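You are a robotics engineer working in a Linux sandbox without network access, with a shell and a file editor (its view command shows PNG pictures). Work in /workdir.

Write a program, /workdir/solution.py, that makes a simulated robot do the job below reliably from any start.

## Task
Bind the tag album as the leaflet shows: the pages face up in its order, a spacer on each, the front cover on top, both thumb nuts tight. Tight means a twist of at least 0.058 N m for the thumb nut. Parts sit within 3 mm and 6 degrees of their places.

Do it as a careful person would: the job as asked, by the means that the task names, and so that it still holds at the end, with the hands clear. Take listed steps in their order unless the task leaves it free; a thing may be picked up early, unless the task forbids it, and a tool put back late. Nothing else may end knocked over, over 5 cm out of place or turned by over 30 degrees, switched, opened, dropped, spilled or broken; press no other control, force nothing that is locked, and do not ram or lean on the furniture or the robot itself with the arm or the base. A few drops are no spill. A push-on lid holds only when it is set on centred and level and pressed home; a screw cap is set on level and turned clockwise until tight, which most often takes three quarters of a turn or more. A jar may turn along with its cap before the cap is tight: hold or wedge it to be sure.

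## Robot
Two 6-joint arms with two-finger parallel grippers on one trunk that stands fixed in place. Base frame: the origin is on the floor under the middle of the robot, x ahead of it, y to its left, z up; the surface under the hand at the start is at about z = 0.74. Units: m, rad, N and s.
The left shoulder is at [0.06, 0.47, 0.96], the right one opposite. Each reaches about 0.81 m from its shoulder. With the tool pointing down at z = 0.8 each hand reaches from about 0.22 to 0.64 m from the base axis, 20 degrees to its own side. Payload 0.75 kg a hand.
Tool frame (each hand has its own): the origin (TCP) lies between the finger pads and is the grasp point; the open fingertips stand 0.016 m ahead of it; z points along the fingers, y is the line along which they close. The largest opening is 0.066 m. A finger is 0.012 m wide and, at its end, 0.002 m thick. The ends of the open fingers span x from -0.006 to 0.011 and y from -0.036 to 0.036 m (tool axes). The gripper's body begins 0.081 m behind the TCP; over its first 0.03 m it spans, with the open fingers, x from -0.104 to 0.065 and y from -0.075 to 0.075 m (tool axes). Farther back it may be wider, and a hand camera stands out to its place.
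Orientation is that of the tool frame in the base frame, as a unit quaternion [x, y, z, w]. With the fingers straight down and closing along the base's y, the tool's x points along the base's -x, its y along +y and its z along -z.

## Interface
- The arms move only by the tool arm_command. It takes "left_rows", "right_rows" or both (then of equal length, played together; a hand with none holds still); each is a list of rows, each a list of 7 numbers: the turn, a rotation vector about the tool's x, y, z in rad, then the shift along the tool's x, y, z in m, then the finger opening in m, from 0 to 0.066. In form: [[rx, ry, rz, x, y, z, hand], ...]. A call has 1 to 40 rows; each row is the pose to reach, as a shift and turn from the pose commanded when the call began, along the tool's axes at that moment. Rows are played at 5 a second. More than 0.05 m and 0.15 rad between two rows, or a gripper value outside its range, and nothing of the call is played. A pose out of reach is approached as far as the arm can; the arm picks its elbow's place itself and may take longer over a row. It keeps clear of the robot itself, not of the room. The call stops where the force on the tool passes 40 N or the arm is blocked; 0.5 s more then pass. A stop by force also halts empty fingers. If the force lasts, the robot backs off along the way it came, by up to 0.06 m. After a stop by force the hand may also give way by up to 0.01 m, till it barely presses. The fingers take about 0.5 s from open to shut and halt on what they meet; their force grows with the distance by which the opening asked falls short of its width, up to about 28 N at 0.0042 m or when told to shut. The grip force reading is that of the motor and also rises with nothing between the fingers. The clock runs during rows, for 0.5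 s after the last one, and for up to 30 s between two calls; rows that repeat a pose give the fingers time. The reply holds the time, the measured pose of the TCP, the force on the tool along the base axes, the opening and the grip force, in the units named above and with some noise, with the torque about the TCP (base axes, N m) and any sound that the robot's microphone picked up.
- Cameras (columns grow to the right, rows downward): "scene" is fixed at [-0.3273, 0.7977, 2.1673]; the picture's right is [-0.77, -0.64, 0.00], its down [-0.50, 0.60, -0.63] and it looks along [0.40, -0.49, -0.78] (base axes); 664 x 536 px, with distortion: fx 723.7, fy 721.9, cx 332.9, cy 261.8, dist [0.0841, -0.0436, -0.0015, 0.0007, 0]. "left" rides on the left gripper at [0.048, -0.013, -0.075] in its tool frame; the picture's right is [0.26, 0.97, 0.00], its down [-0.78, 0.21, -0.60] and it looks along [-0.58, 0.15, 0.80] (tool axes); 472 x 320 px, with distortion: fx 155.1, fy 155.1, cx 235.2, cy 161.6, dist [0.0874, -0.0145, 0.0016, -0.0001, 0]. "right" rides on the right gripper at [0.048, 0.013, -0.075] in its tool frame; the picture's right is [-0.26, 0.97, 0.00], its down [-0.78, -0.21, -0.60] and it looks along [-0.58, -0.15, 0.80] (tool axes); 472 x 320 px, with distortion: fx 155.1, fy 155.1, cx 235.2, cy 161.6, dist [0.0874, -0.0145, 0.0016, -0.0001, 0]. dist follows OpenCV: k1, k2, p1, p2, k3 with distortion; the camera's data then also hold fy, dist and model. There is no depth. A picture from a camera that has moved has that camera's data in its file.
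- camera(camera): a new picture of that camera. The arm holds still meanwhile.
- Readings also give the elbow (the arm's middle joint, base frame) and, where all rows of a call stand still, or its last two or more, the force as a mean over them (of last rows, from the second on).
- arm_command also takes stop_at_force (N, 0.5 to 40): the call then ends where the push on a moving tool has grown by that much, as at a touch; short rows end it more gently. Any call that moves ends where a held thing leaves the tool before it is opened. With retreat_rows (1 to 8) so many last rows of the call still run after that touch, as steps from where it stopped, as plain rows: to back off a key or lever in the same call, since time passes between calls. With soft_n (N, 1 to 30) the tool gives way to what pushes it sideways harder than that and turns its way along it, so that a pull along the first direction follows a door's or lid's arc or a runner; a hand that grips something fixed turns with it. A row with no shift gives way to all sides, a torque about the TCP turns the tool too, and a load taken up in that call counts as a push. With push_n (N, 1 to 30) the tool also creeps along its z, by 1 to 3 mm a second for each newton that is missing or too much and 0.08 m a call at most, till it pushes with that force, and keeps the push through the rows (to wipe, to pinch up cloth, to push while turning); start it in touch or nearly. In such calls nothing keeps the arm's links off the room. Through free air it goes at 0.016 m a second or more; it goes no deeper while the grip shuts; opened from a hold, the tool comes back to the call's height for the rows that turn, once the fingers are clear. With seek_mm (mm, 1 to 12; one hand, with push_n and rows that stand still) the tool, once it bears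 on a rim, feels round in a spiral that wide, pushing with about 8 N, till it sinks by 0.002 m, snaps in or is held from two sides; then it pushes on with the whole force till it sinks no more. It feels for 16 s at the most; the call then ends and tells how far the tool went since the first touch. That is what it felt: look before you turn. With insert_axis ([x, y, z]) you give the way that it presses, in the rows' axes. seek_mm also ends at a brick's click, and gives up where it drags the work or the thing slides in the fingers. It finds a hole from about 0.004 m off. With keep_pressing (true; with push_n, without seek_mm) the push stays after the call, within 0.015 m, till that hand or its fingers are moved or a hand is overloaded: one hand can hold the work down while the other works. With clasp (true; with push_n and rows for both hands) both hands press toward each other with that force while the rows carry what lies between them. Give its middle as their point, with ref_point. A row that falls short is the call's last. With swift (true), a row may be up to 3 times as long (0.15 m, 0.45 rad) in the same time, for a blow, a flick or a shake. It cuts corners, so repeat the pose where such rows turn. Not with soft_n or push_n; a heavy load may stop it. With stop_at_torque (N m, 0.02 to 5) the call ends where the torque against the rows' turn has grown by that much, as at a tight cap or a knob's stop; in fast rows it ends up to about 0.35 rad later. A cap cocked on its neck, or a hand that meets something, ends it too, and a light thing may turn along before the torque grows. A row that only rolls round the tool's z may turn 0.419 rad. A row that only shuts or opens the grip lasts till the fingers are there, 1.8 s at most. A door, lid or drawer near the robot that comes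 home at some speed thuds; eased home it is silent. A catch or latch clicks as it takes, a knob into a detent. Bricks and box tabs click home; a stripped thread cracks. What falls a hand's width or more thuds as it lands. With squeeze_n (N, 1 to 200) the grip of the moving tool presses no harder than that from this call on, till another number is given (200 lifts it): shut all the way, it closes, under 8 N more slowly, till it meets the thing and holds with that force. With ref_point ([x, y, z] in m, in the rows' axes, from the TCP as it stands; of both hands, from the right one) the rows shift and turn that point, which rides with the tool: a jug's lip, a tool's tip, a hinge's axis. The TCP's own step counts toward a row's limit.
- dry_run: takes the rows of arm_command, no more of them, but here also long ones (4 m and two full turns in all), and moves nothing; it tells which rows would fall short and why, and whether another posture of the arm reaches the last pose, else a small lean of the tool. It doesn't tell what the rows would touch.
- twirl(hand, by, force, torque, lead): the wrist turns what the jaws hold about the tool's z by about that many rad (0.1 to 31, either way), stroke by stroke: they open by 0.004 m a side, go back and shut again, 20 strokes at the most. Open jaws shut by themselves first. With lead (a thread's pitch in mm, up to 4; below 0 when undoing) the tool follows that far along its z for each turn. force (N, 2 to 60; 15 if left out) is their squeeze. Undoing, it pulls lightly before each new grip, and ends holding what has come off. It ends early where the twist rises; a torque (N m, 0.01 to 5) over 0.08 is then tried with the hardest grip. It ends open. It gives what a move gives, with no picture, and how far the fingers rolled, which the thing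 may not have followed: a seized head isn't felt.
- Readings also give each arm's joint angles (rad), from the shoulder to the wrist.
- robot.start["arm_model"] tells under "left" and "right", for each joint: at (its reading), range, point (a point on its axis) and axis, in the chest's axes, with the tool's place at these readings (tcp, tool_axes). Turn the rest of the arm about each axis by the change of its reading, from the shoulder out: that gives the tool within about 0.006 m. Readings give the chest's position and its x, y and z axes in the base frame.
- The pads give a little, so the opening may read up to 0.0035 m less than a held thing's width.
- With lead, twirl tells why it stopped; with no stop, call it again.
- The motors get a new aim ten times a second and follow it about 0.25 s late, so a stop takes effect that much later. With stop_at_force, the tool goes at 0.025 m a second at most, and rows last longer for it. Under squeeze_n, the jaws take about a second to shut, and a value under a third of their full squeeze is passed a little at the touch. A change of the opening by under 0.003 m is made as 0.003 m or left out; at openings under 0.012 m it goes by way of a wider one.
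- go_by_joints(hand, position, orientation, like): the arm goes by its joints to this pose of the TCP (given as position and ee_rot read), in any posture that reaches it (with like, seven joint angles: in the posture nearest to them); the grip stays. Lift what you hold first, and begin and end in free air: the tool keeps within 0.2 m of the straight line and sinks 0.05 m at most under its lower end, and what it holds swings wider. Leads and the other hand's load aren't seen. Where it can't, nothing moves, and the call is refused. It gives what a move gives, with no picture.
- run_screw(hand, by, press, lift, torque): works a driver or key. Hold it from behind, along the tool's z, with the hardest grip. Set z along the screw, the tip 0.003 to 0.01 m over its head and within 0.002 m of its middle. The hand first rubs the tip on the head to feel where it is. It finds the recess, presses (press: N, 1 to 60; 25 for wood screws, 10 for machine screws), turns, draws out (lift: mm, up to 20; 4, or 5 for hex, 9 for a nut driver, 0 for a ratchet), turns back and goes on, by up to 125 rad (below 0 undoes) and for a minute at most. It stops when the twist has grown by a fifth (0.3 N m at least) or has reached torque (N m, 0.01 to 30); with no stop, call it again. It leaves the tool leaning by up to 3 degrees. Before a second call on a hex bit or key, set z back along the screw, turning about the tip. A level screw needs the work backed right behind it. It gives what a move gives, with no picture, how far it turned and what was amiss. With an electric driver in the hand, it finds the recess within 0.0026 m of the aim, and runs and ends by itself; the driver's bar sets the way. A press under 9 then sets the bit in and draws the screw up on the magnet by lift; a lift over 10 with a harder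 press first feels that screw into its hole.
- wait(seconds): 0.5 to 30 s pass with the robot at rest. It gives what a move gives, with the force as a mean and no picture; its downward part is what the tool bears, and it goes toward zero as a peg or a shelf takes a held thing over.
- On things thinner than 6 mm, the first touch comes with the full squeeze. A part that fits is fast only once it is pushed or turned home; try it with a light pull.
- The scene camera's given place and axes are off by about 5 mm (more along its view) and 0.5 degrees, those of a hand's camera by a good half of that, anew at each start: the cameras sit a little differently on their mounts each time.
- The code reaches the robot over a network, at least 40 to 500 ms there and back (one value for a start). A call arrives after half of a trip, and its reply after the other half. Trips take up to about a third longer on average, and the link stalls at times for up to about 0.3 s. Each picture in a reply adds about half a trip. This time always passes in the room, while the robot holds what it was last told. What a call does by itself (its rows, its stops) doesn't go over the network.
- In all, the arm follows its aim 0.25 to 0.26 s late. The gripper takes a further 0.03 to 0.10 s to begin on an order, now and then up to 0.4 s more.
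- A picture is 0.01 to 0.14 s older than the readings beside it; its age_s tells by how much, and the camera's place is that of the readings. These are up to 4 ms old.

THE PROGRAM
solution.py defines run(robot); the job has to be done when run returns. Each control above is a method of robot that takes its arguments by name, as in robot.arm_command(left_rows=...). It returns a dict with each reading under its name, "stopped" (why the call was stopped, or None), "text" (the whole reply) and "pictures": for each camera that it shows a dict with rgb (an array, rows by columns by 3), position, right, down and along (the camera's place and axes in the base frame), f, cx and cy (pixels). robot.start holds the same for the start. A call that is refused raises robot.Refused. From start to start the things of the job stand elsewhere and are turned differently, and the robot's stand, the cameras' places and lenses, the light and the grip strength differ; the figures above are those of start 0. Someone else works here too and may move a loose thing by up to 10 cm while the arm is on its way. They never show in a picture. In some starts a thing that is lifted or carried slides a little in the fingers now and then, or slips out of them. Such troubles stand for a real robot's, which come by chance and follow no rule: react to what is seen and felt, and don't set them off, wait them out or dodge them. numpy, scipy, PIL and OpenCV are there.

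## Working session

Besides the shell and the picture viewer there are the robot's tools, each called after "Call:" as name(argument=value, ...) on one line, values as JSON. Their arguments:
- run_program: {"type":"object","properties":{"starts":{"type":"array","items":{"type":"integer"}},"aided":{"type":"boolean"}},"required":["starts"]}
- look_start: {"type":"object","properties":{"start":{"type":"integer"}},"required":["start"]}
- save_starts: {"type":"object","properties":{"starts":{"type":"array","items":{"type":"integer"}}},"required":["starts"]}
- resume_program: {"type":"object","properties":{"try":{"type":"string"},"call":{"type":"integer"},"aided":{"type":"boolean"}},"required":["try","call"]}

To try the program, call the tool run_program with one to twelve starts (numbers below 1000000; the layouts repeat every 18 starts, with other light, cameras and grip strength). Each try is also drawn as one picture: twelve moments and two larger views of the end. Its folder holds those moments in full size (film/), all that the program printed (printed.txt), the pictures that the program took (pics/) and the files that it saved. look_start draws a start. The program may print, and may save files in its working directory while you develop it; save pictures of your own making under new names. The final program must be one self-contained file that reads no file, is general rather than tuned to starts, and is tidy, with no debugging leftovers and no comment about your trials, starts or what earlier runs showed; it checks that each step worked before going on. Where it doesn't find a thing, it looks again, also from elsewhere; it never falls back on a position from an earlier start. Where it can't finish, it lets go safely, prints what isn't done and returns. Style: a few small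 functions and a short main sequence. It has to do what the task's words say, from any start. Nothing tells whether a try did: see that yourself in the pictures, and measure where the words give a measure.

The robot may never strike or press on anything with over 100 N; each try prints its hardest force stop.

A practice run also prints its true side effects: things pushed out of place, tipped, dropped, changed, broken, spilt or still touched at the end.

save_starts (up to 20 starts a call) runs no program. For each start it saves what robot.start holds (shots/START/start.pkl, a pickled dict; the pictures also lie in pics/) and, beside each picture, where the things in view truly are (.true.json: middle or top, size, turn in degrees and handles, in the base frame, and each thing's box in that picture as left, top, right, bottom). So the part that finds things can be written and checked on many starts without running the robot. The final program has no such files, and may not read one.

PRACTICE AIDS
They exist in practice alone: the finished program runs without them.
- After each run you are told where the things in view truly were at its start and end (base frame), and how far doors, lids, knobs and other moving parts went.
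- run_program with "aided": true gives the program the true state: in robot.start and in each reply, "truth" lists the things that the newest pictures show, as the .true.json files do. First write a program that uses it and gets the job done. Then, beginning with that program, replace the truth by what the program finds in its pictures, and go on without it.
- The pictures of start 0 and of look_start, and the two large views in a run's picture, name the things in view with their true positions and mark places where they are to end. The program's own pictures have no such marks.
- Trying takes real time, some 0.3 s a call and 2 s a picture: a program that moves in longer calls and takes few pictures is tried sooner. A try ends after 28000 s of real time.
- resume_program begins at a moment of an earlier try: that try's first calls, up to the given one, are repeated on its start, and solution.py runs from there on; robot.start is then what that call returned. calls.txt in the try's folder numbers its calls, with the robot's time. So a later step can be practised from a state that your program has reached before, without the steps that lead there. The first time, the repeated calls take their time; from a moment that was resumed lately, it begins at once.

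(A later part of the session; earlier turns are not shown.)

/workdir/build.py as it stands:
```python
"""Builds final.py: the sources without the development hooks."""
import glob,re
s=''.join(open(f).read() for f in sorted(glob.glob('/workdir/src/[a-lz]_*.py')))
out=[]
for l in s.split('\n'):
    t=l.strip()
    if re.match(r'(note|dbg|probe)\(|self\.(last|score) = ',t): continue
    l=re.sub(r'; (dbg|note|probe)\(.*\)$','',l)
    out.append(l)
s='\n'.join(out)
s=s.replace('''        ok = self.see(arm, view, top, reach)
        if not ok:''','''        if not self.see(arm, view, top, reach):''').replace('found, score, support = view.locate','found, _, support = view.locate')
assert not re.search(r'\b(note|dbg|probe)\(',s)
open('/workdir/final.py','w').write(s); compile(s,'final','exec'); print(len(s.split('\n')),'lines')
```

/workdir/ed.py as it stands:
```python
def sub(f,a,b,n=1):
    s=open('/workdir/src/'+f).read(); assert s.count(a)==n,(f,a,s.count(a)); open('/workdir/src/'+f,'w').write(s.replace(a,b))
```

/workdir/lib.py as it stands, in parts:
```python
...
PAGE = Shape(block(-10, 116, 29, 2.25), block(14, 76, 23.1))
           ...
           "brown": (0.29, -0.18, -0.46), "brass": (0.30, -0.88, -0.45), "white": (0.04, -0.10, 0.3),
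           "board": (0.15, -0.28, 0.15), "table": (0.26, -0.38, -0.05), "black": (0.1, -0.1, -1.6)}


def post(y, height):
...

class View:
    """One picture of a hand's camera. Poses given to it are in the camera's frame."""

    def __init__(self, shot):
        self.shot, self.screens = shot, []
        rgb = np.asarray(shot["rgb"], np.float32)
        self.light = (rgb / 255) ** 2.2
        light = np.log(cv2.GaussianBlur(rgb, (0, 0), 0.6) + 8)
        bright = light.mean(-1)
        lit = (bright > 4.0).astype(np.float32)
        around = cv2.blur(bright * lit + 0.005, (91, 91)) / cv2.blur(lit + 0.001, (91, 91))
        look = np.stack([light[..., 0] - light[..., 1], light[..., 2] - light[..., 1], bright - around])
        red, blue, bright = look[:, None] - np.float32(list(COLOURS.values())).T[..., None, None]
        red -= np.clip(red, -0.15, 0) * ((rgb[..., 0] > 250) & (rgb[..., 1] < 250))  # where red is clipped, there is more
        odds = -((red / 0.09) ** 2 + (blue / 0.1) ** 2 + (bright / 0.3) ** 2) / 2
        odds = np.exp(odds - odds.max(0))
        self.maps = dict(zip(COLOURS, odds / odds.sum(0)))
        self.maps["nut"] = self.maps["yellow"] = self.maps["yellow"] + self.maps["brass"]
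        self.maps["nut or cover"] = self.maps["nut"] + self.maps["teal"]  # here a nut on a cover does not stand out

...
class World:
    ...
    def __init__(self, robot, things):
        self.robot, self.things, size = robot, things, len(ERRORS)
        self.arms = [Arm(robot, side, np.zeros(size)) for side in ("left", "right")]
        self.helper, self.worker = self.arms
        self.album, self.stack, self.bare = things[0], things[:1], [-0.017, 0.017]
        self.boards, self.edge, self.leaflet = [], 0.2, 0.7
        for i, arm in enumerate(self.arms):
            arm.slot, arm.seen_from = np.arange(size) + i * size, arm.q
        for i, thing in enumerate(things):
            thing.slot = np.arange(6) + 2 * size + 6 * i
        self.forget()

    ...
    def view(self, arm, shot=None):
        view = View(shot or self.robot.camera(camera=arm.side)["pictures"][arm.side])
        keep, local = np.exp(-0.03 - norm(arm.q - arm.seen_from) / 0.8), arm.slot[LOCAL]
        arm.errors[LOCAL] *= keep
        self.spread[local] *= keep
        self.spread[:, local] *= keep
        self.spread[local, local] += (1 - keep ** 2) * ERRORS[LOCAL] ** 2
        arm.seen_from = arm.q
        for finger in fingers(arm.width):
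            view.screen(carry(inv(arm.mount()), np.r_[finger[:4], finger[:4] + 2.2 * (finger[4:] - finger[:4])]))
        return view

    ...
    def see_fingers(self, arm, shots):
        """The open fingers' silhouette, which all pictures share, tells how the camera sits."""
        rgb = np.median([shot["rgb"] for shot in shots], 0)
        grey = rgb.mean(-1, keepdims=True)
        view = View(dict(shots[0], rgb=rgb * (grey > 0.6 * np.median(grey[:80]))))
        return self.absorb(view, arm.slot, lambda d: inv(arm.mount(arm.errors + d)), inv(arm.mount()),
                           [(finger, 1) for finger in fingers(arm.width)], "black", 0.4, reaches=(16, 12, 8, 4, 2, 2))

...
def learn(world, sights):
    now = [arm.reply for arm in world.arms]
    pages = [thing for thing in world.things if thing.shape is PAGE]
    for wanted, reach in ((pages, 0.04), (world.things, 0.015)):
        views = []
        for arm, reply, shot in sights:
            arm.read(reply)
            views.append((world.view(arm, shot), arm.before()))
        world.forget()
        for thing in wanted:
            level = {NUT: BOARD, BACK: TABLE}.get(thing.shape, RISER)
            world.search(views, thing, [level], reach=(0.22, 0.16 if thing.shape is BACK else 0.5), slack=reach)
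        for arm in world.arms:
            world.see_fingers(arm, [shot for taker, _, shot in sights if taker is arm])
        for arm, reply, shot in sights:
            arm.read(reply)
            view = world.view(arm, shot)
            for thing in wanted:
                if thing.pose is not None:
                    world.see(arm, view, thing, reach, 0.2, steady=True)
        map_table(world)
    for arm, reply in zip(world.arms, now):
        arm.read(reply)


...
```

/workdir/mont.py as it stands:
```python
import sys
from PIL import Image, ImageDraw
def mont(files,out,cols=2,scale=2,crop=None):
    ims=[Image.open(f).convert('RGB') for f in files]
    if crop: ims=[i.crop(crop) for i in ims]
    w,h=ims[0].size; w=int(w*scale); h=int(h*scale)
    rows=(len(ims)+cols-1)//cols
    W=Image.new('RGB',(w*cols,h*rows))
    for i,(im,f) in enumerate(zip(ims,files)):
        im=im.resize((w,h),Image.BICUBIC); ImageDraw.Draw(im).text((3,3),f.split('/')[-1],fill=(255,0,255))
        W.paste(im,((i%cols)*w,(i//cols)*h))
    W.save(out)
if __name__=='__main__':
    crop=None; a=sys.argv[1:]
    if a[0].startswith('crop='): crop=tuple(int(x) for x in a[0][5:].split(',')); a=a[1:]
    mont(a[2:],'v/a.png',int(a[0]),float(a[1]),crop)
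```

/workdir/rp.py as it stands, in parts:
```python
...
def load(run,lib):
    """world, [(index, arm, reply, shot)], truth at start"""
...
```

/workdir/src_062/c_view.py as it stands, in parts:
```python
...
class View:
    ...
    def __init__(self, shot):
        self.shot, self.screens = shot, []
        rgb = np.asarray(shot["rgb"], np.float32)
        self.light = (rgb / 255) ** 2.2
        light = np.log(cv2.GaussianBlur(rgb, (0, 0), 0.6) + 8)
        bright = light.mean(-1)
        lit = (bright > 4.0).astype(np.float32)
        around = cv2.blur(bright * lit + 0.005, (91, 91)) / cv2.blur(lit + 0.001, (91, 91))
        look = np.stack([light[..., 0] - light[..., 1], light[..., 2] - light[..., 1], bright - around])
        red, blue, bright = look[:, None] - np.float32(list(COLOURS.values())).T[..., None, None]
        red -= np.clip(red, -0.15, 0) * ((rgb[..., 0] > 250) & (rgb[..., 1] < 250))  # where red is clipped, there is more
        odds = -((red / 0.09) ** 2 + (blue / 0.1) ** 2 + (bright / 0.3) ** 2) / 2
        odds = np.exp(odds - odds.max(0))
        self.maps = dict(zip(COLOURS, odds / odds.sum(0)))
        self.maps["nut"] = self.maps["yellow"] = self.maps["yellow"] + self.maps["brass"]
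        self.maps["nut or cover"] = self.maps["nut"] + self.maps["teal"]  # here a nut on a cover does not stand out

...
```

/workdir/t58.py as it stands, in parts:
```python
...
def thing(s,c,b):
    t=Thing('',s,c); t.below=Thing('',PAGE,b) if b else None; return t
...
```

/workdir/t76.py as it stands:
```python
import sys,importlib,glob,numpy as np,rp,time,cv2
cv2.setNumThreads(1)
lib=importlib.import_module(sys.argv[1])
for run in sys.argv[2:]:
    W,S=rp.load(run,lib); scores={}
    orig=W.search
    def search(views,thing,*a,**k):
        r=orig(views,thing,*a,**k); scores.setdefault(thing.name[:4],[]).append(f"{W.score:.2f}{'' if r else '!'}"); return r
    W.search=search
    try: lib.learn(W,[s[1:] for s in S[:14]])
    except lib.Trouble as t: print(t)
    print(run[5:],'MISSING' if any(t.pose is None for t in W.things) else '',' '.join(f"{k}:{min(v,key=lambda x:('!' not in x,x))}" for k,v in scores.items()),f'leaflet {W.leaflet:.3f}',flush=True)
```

```bash
cd /workdir && cp lib.py lib_062.py && python3 - <<'E'
from ed import sub
sub('c_view.py','''class View:
    """One picture of a hand's camera. Poses given to it are in the camera's frame."""

    def __init__(self, shot):''','''def colour_cast(shots):
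    """How far a camera's colours are off, told by the wood that fills most of its pictures."""
    rgb = np.concatenate([cv2.GaussianBlur(np.float32(shot["rgb"]), (0, 0), 0.6).reshape(-1, 3) for shot in shots])
    light = np.log(rgb[(rgb.max(1) < 245) & (rgb.mean(1) > 90)] + 8)
    return np.clip(0.85 * (np.median(light[:, ::2] - light[:, 1:2], 0) - WOOD), -0.1, 0.1) if len(light) else (0, 0)


class View:
    """One picture of a hand's camera. Poses given to it are in the camera's frame."""

    def __init__(self, shot, cast=(0, 0)):''')
sub('c_view.py','look = np.stack([light[..., 0] - light[..., 1], light[..., 2] - light[..., 1], bright - around])',
 'look = np.stack([light[..., 0] - light[..., 1] - cast[0], light[..., 2] - light[..., 1] - cast[1], bright - around])')
sub('b_parts.py','''"black": (0.1, -0.1, -1.6)}
''','''"black": (0.1, -0.1, -1.6)}
WOOD = np.float32([0.227, -0.302])  # table and boards together
''')
sub('e_world.py','view = View(shot or self.robot.camera(camera=arm.side)["pictures"][arm.side])','view = View(shot or self.robot.camera(camera=arm.side)["pictures"][arm.side], arm.cast)')
sub('f_survey.py','''    pages = [thing for thing in world.things if thing.shape is PAGE]
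''','''    own = {arm: [shot for taker, _, shot in sights if taker is arm] for arm in world.arms}
    for arm in world.arms:
        arm.cast = colour_cast(own[arm])
    pages = [thing for thing in world.things if thing.shape is PAGE]
''')
sub('f_survey.py','world.see_fingers(arm, [shot for taker, _, shot in sights if taker is arm])','world.see_fingers(arm, own[arm])')
sub('e_world.py','arm.slot, arm.seen_from = np.arange(size) + i * size, arm.q','arm.slot, arm.seen_from, arm.cast = np.arange(size) + i * size, arm.q, (0, 0)')
E
sh mk.sh
(python3 t76.py lib runs/062_start707 runs/058_start604 runs/058_start602 runs/062_start708 > v/o1.txt 2>&1 &) ; python3 t76.py lib_062 runs/062_start707 runs/058_start604 runs/058_start602 runs/062_start708; sleep 3; cat v/o1.txt
```

```text
062_start707 MISSING pink:0.24! yell:0.73 gree:0.38 blue:0.71 purp:0.72 back:0.78 spac:0.35! fron:1.12 thum:0.47 leaflet 0.661
058_start604  pink:0.49 yell:0.72 gree:0.75 blue:0.75 purp:0.75 back:0.80 spac:0.59 fron:1.16 thum:0.57 leaflet 0.692
058_start602  pink:0.56 yell:0.72 gree:0.60 blue:0.74 purp:0.90 back:0.84 spac:0.55 fron:1.05 thum:0.45 leaflet 0.668
062_start708  pink:0.82 yell:0.72 gree:0.81 blue:0.66 purp:0.82 back:0.69 spac:0.56 fron:1.01 thum:0.65 leaflet 0.698
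062_start707  pink:0.49 yell:0.72 gree:0.64 blue:0.74 purp:0.73 back:0.76 spac:0.53 fron:1.11 thum:0.47 leaflet 0.689
058_start604  pink:0.42 yell:0.72 gree:0.74 blue:0.74 purp:0.75 back:0.82 spac:0.59 fron:1.12 thum:0.56 leaflet 0.692
058_start602  pink:0.70 yell:0.77 gree:0.74 blue:0.72 purp:0.84 back:0.79 spac:0.54 fron:1.08 thum:0.50 leaflet 0.671
062_start708  pink:0.82 yell:0.73 gree:0.81 blue:0.71 purp:0.83 back:0.73 spac:0.58 fron:1.05 thum:0.66 leaflet 0.694
```

```bash
cd /workdir && cat > t83.py <<'E'
import sys,importlib,numpy as np,rp,cv2
lib=importlib.import_module(sys.argv[1]); rows=[]
for run in sys.argv[2:]:
    W,S=rp.load(run,lib); S=S[:7]; cast=lib.colour_cast([s[3] for s in S]); print(run,cast)
    for k in (0,1,2):
        v=lib.View(S[k][3],cast); rgb=np.ascontiguousarray(S[k][3]['rgb'])
        m=np.dstack([v.maps['pink'],v.maps['white'],v.maps['purple']])*255
        rows.append(np.vstack([rgb,m.astype(np.uint8)]))
im=np.vstack([np.hstack(rows[i:i+3]) for i in range(0,len(rows),3)])
cv2.imwrite('v/a.png',im[...,::-1])
E
python3 t83.py lib runs/062_start707 runs/058_start604
```

```text
runs/062_start707 [-0.08510915  0.03381185]
runs/058_start604 [0.0231593  0.00061805]
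```

View /workdir/v/a.png

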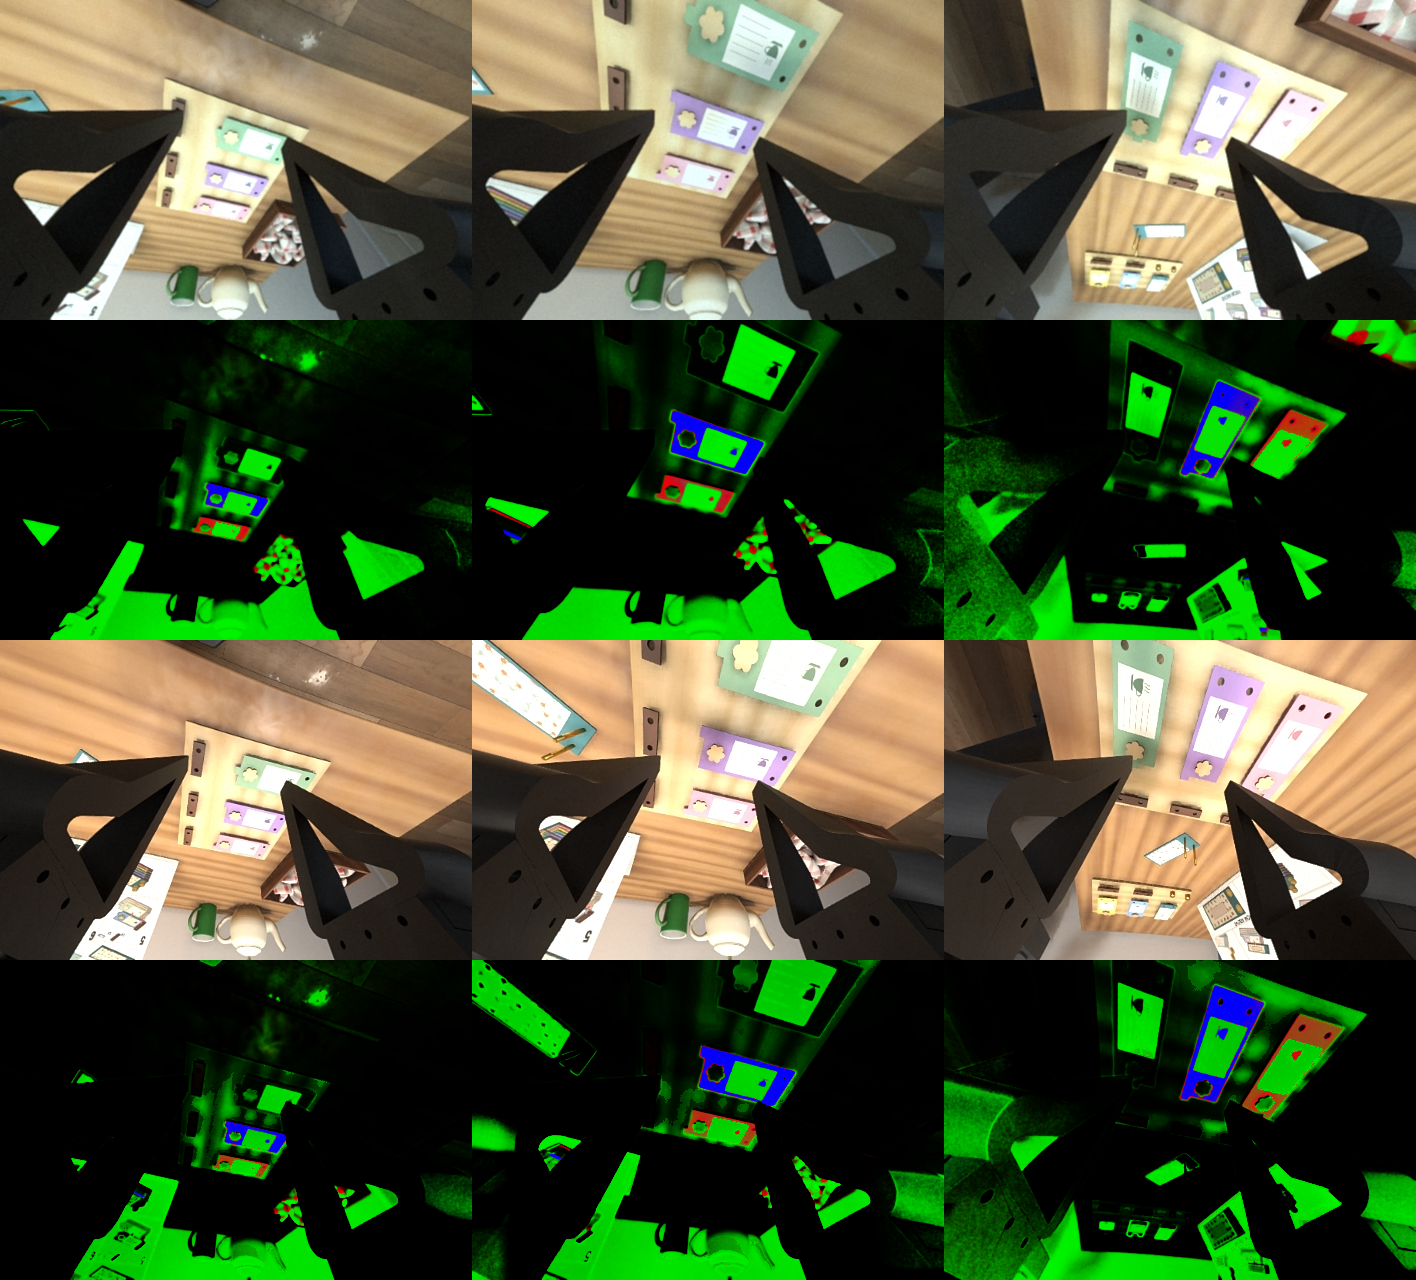

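```bash
cd /workdir && python3 - <<'E'
from ed import sub
sub('c_view.py','''        red -= np.clip(red, -0.15, 0) * ((rgb[..., 0] > 250) & (rgb[..., 1] < 250))  # where red is clipped, there is more
''','''        red += np.clip(-red, 0.07, 0.19) * ((rgb[..., 0] > 250) & (rgb[..., 1] < 250))  # where red is clipped, there is more
''')
E
sh mk.sh
(python3 t76.py lib runs/062_start70* runs/061_start61* runs/057_* > v/o1.txt 2>&1 &) ; python3 t76.py lib runs/058_start60* runs/056_* runs/048_*[0-4]  > v/o2.txt 2>&1; sleep 20; cat v/o1.txt v/o2.txt
```

```text
Still running in the background as job /tmp/bash_jobs.1000/d17e5d90637e (pid 15251).
```

```bash
cd /workdir; cat /tmp/bash_jobs.1000/d17e5d90637e/rc 2>/dev/null; pgrep -af t76; cat v/o1.txt v/o2.txt; cmp solution.py final_062.py && echo same
```

```text
062_start700  pink:0.56 yell:0.56 gree:0.65 blue:0.60 purp:0.70 back:0.61 spac:0.57 fron:1.09 thum:0.58 leaflet 0.674
062_start701  pink:0.82 yell:0.73 gree:0.63 blue:0.70 purp:0.77 back:0.85 spac:0.62 fron:1.04 thum:0.60 leaflet 0.626
062_start702  pink:0.52 yell:0.57 gree:0.38 blue:0.60 purp:0.55 back:0.88 spac:0.59 fron:1.10 thum:0.64 leaflet 0.669
062_start703  pink:0.70 yell:0.70 gree:0.65 blue:0.70 purp:0.70 back:0.81 spac:0.61 fron:1.05 thum:0.57 leaflet 0.647
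062_start704  pink:0.53 yell:0.65 gree:0.56 blue:0.68 purp:0.62 back:0.90 spac:0.59 fron:1.08 thum:0.53 leaflet 0.641
062_start705  pink:0.74 yell:0.81 gree:0.79 blue:0.79 purp:0.83 back:0.90 spac:0.59 fron:1.04 thum:0.57 leaflet 0.617
062_start706  pink:0.60 yell:0.72 gree:0.56 blue:0.59 purp:0.55 back:0.87 spac:0.60 fron:1.05 thum:0.52 leaflet 0.587
062_start707  pink:0.53 yell:0.72 gree:0.64 blue:0.74 purp:0.73 back:0.77 spac:0.54 fron:1.11 thum:0.47 leaflet 0.691
062_start708  pink:0.81 yell:0.73 gree:0.81 blue:0.71 purp:0.83 back:0.73 spac:0.58 fron:1.05 thum:0.66 leaflet 0.694
062_start709  pink:0.68 yell:0.65 gree:0.50 blue:0.58 purp:0.70 back:0.65 spac:0.62 fron:1.04 thum:0.66 leaflet 0.645
061_start610  pink:0.54 yell:0.52 gree:0.67 blue:0.58 purp:0.71 back:0.60 spac:0.56 fron:1.06 thum:0.58 leaflet 0.675
061_start611  pink:0.72 yell:0.80 gree:0.63 blue:0.76 purp:0.73 back:0.83 spac:0.63 fron:1.03 thum:0.60 leaflet 0.626
061_start612  pink:0.50 yell:0.57 gree:0.35 blue:0.63 purp:0.52 back:0.90 spac:0.60 fron:1.11 thum:0.62 leaflet 0.670
061_start613  pink:0.68 yell:0.64 gree:0.63 blue:0.63 purp:0.71 back:0.83 spac:0.62 fron:1.06 thum:0.56 leaflet 0.647
061_start614  pink:0.51 yell:0.62 gree:0.55 blue:0.71 purp:0.62 back:0.88 spac:0.60 fron:1.07 thum:0.57 leaflet 0.640
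061_start615  pink:0.80 yell:0.84 gree:0.84 blue:0.85 purp:0.88 back:0.91 spac:0.61 fron:1.08 thum:0.56 leaflet 0.618
057_start426  pink:0.63 yell:0.82 gree:0.62 blue:0.85 purp:0.72 back:0.83 spac:0.61 fron:1.08 thum:0.59 leaflet 0.661
057_start427  pink:0.75 yell:0.71 gree:0.61 blue:0.75 purp:0.79 back:0.75 spac:0.61 fron:1.10 thum:0.47 leaflet 0.614
057_start428  pink:0.68 yell:0.81 gree:0.62 blue:0.74 purp:0.74 back:0.85 spac:0.62 fron:1.02 thum:0.67 leaflet 0.636
058_start600  pink:0.63 yell:0.67 gree:0.67 blue:0.72 purp:0.64 back:0.72 spac:0.52 fron:1.08 thum:0.66 leaflet 0.699
058_start601  pink:0.66 yell:0.62 gree:0.59 blue:0.55 purp:0.76 back:0.64 spac:0.58 fron:1.06 thum:0.60 leaflet 0.644
058_start602  pink:0.73 yell:0.76 gree:0.74 blue:0.72 purp:0.84 back:0.79 spac:0.54 fron:1.07 thum:0.50 leaflet 0.671
058_start603  pink:0.76 yell:0.70 gree:0.70 blue:0.67 purp:0.75 back:0.83 spac:0.58 fron:1.03 thum:0.48 leaflet 0.588
058_start604  pink:0.55 yell:0.72 gree:0.74 blue:0.74 purp:0.75 back:0.82 spac:0.58 fron:1.12 thum:0.56 leaflet 0.692
058_start605  pink:0.60 yell:0.65 gree:0.62 blue:0.60 purp:0.61 back:0.84 spac:0.56 fron:1.07 thum:0.51 leaflet 0.582
058_start606  pink:0.75 yell:0.80 gree:0.72 blue:0.79 purp:0.81 back:0.84 spac:0.61 fron:1.04 thum:0.60 leaflet 0.661
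058_start607  pink:0.70 yell:0.58 gree:0.76 blue:0.67 purp:0.79 back:0.68 spac:0.60 fron:1.06 thum:0.44 leaflet 0.613
058_start608  pink:0.65 yell:0.71 gree:0.67 blue:0.78 purp:0.75 back:0.86 spac:0.63 fron:1.05 thum:0.70 leaflet 0.635
058_start609  pink:0.63 yell:0.73 gree:0.63 blue:0.74 purp:0.68 back:0.74 spac:0.54 fron:1.08 thum:0.55 leaflet 0.692
056_start414  pink:0.45 yell:0.59 gree:0.39 blue:0.65 purp:0.53 back:0.91 spac:0.61 fron:1.13 thum:0.64 leaflet 0.669
056_start415  pink:0.66 yell:0.62 gree:0.66 blue:0.65 purp:0.73 back:0.80 spac:0.62 fron:1.09 thum:0.57 leaflet 0.647
056_start416  pink:0.53 yell:0.79 gree:0.58 blue:0.77 purp:0.59 back:0.89 spac:0.62 fron:1.07 thum:0.66 leaflet 0.641
056_start417  pink:0.75 yell:0.77 gree:0.82 blue:0.78 purp:0.84 back:0.88 spac:0.61 fron:1.05 thum:0.58 leaflet 0.618
056_start418  pink:0.71 yell:0.65 gree:0.64 blue:0.61 purp:0.68 back:0.87 spac:0.58 fron:1.07 thum:0.50 leaflet 0.584
056_start419  pink:0.71 yell:0.73 gree:0.67 blue:0.85 purp:0.77 back:0.69 spac:0.58 fron:1.08 thum:0.68 leaflet 0.697
056_start420  pink:0.71 yell:0.64 gree:0.82 blue:0.61 purp:0.82 back:0.74 spac:0.56 fron:1.08 thum:0.63 leaflet 0.698
056_start421  pink:0.70 yell:0.61 gree:0.72 blue:0.51 purp:0.73 back:0.63 spac:0.60 fron:1.01 thum:0.67 leaflet 0.644
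056_start422  pink:0.70 yell:0.76 gree:0.77 blue:0.80 purp:0.79 back:0.74 spac:0.56 fron:1.10 thum:0.67 leaflet 0.671
same
```

```bash
cd /workdir && pkill -f t76.py; sed "s/{k}:{min(v,key=lambda x:('!' not in x,x))}/{k}:{'\/'.join(v)}/" t76.py > t84.py && (python3 t84.py lib runs/061_start612 > v/o1.txt & python3 t84.py lib runs/062_start702; wait); cat v/o1.txt; python3 t83.py lib runs/061_start612 >/dev/null; python3 mont.py 4 0.75 $(ls runs/062_start702/pics/*_left.png | sort -t/ -k4 -n | sed -n 2,8p)
```

```text
062_start702  pink:0.52/0.81 yell:0.57/0.83 gree:0.38/0.87 blue:0.60/0.87 purp:0.55/0.93 back:0.88 spac:0.66/0.63/0.61/0.60/0.59 fron:1.10 thum:0.66/0.64 leaflet 0.669
061_start612  pink:0.50/0.83 yell:0.57/0.84 gree:0.35/0.86 blue:0.63/0.86 purp:0.52/0.92 back:0.90 spac:0.66/0.64/0.62/0.60/0.60 fron:1.11 thum:0.62/0.62 leaflet 0.670
```

View /workdir/v/a.png

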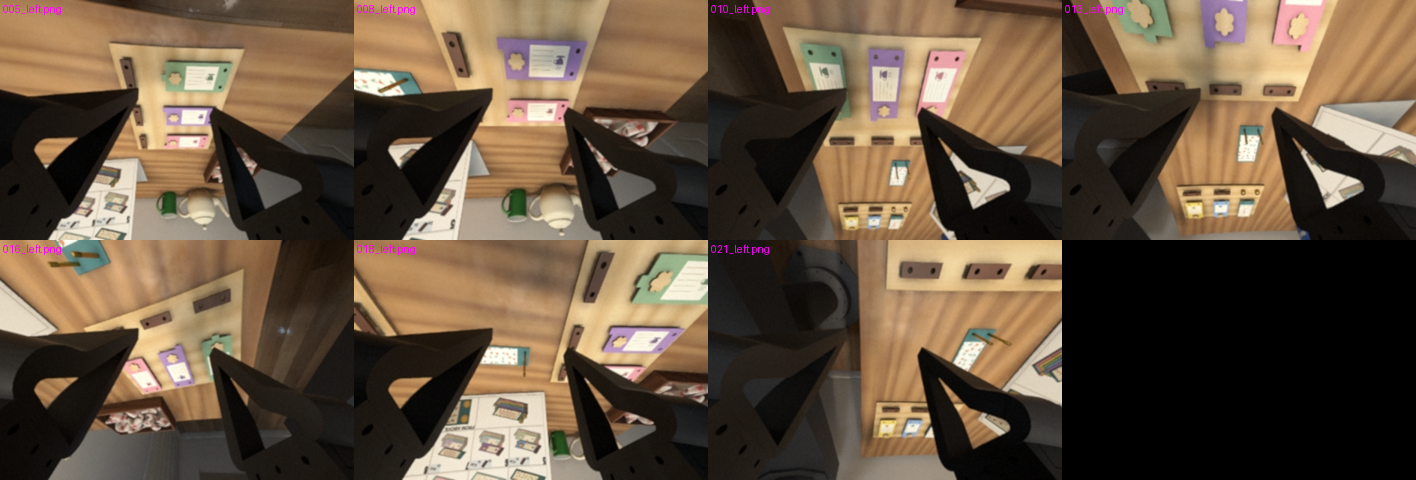

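```bash
cd /workdir && python3 build.py && diff final_062.py final.py; cp final.py solution.py; cp final.py final_063.py; rm -rf src_063; cp -r src src_063
```

```text
1285 lines
95a96
> WOOD = np.float32([0.227, -0.302])  # table and boards together
112a114,120
> def colour_cast(shots):
>     """How far a camera's colours are off, told by the wood that fills most of its pictures."""
>     rgb = np.concatenate([cv2.GaussianBlur(np.float32(shot["rgb"]), (0, 0), 0.6).reshape(-1, 3) for shot in shots])
>     light = np.log(rgb[(rgb.max(1) < 245) & (rgb.mean(1) > 90)] + 8)
>     return np.clip(0.85 * (np.median(light[:, ::2] - light[:, 1:2], 0) - WOOD), -0.1, 0.1) if len(light) else (0, 0)
> 
> 
116c124
<     def __init__(self, shot):
---
>     def __init__(self, shot, cast=(0, 0)):
124c132
<         look = np.stack([light[..., 0] - light[..., 1], light[..., 2] - light[..., 1], bright - around])
---
>         look = np.stack([light[..., 0] - light[..., 1] - cast[0], light[..., 2] - light[..., 1] - cast[1], bright - around])
126c134
<         red -= np.clip(red, -0.15, 0) * ((rgb[..., 0] > 250) & (rgb[..., 1] < 250))  # where red is clipped, there is more
---
>         red += np.clip(-red, 0.07, 0.19) * ((rgb[..., 0] > 250) & (rgb[..., 1] < 250))  # where red is clipped, there is more
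509c517
<             arm.slot, arm.seen_from = np.arange(size) + i * size, arm.q
---
>             arm.slot, arm.seen_from, arm.cast = np.arange(size) + i * size, arm.q, (0, 0)
544c552
<         view = View(shot or self.robot.camera(camera=arm.side)["pictures"][arm.side])
---
>         view = View(shot or self.robot.camera(camera=arm.side)["pictures"][arm.side], arm.cast)
692a701,703
>     own = {arm: [shot for taker, _, shot in sights if taker is arm] for arm in world.arms}
>     for arm in world.arms:
>         arm.cast = colour_cast(own[arm])
704c715
<             world.see_fingers(arm, [shot for taker, _, shot in sights if taker is arm])
---
>             world.see_fingers(arm, own[arm])
```

Call:
run_program(starts=[707,604])

```text
start 707: the program ran to its end; ended at 2163 s after 1461 calls; force stops 0; side effects: none; picture: runs/064_start707/film.png
truly, at the start (base frame, m): back cover middle [0.51, -0.022, 0.767], turned 19.0 degrees; album page middle [0.61, 0.304, 0.76], turned -91.0 degrees; spine spacer middle [0.407, 0.178, 0.758], turned -91.0 degrees; album page middle [0.375, -0.33, 0.76], turned -90.0 degrees; spine spacer middle [0.507, 0.176, 0.758], turned -91.0 degrees; album page middle [0.41, 0.308, 0.76], turned -91.0 degrees; spine spacer middle [0.607, 0.174, 0.758], turned -91.0 degrees; album page middle [0.475, -0.33, 0.76], turned -90.0 degrees; spine spacer middle [0.375, -0.2, 0.758], turned -90.0 degrees; album page middle [0.51, 0.306, 0.76], turned -91.0 degrees; spine spacer middle [0.475, -0.2, 0.758], turned -90.0 degrees; front cover middle [0.575, -0.33, 0.757], turned -90.0 degrees; thumb nut middle [0.55, -0.205, 0.755], turned 90.0 degrees; thumb nut middle [0.602, -0.205, 0.755], turned 90.0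 degrees; cover board middle [0.475, -0.295, 0.748], turned -90.0 degrees; page board middle [0.509, 0.271, 0.748], turned -91.0 degrees
truly, at the end (base frame, m): back cover middle [0.371, 0.039, 0.767], turned 73.0 degrees; album page middle [0.371, 0.038, 0.746], turned 73.0 degrees; album page middle [0.368, 0.04, 0.754], turned 75.0 degrees; album page middle [0.369, 0.04, 0.761], turned 75.0 degrees; album page middle [0.368, 0.04, 0.769], turned 75.0 degrees; album page middle [0.37, 0.039, 0.776], turned 73.0 degrees; front cover middle [0.37, 0.04, 0.782], turned 73.0 degrees; thumb nut middle [0.338, -0.01, 0.79], turned 129.0 degrees; thumb nut middle [0.37, -0.02, 0.79], turned 136.0 degrees; cover board middle [0.475, -0.295, 0.748], turned -90.0 degrees; page board middle [0.509, 0.271, 0.748], turned -91.0 degrees; tea towel middle [0.676, 0.517, 0.761], its own corners [[0.557, 0.588, 0.747], [0.557, 0.432, 0.759], [0.793, 0.446, 0.747], [0.793, 0.587, 0.747]], 32% lying open; linen tray middle [0.675, 0.515, 0.76], turned -90.0 degrees

start 604: the program ran to its end; ended at 2112 s after 1495 calls; force stops 0; side effects: none; picture: runs/064_start604/film.png
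truly, at the start (base frame, m): back cover middle [0.507, 0.055, 0.767], turned -123.0 degrees; album page middle [0.592, 0.336, 0.76], turned -88.0 degrees; spine spacer middle [0.397, 0.199, 0.758], turned -88.0 degrees; album page middle [0.375, -0.28, 0.76], turned -90.0 degrees; spine spacer middle [0.496, 0.203, 0.758], turned -88.0 degrees; album page middle [0.392, 0.329, 0.76], turned -88.0 degrees; spine spacer middle [0.596, 0.206, 0.758], turned -88.0 degrees; album page middle [0.475, -0.28, 0.76], turned -90.0 degrees; spine spacer middle [0.375, -0.15, 0.758], turned -90.0 degrees; album page middle [0.492, 0.332, 0.76], turned -88.0 degrees; spine spacer middle [0.475, -0.15, 0.758], turned -90.0 degrees; front cover middle [0.575, -0.28, 0.757], turned -90.0 degrees; thumb nut middle [0.566, -0.143, 0.755], turned 25.0 degrees; thumb nut middle [0.618, -0.148, 0.755], turned -80.0 degrees; page board middle [0.493, 0.297, 0.748], turned -88.0 degrees; cover board middle [0.475, -0.245, 0.748], turned -90.0 degrees
truly, at the end (base frame, m): album page middle [0.37, 0.043, 0.746], turned 67.0 degrees; album page middle [0.37, 0.042, 0.754], turned 68.0 degrees; album page middle [0.371, 0.042, 0.761], turned 67.0 degrees; album page middle [0.371, 0.042, 0.769], turned 66.0 degrees; album page middle [0.371, 0.042, 0.776], turned 66.0 degrees; front cover middle [0.371, 0.043, 0.782], turned 66.0 degrees; thumb nut middle [0.364, -0.016, 0.79], turned 64.0 degrees; thumb nut middle [0.333, -0.003, 0.79], turned -54.0 degrees; page board middle [0.493, 0.297, 0.748], turned -88.0 degrees; cover board middle [0.475, -0.245, 0.748], turned -90.0 degrees; tea towel middle [0.676, 0.567, 0.761], its own corners [[0.557, 0.638, 0.747], [0.557, 0.482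, 0.759], [0.793, 0.496, 0.747], [0.793, 0.637, 0.747]], 32% lying open; linen tray middle [0.675, 0.565, 0.76], turned -90.0 degrees
```

```bash
cd /workdir && cmp solution.py final_063.py && echo "solution.py is the white-balanced version"; cat runs/064_start*/printed.txt
```

```text
solution.py is the white-balanced version
```

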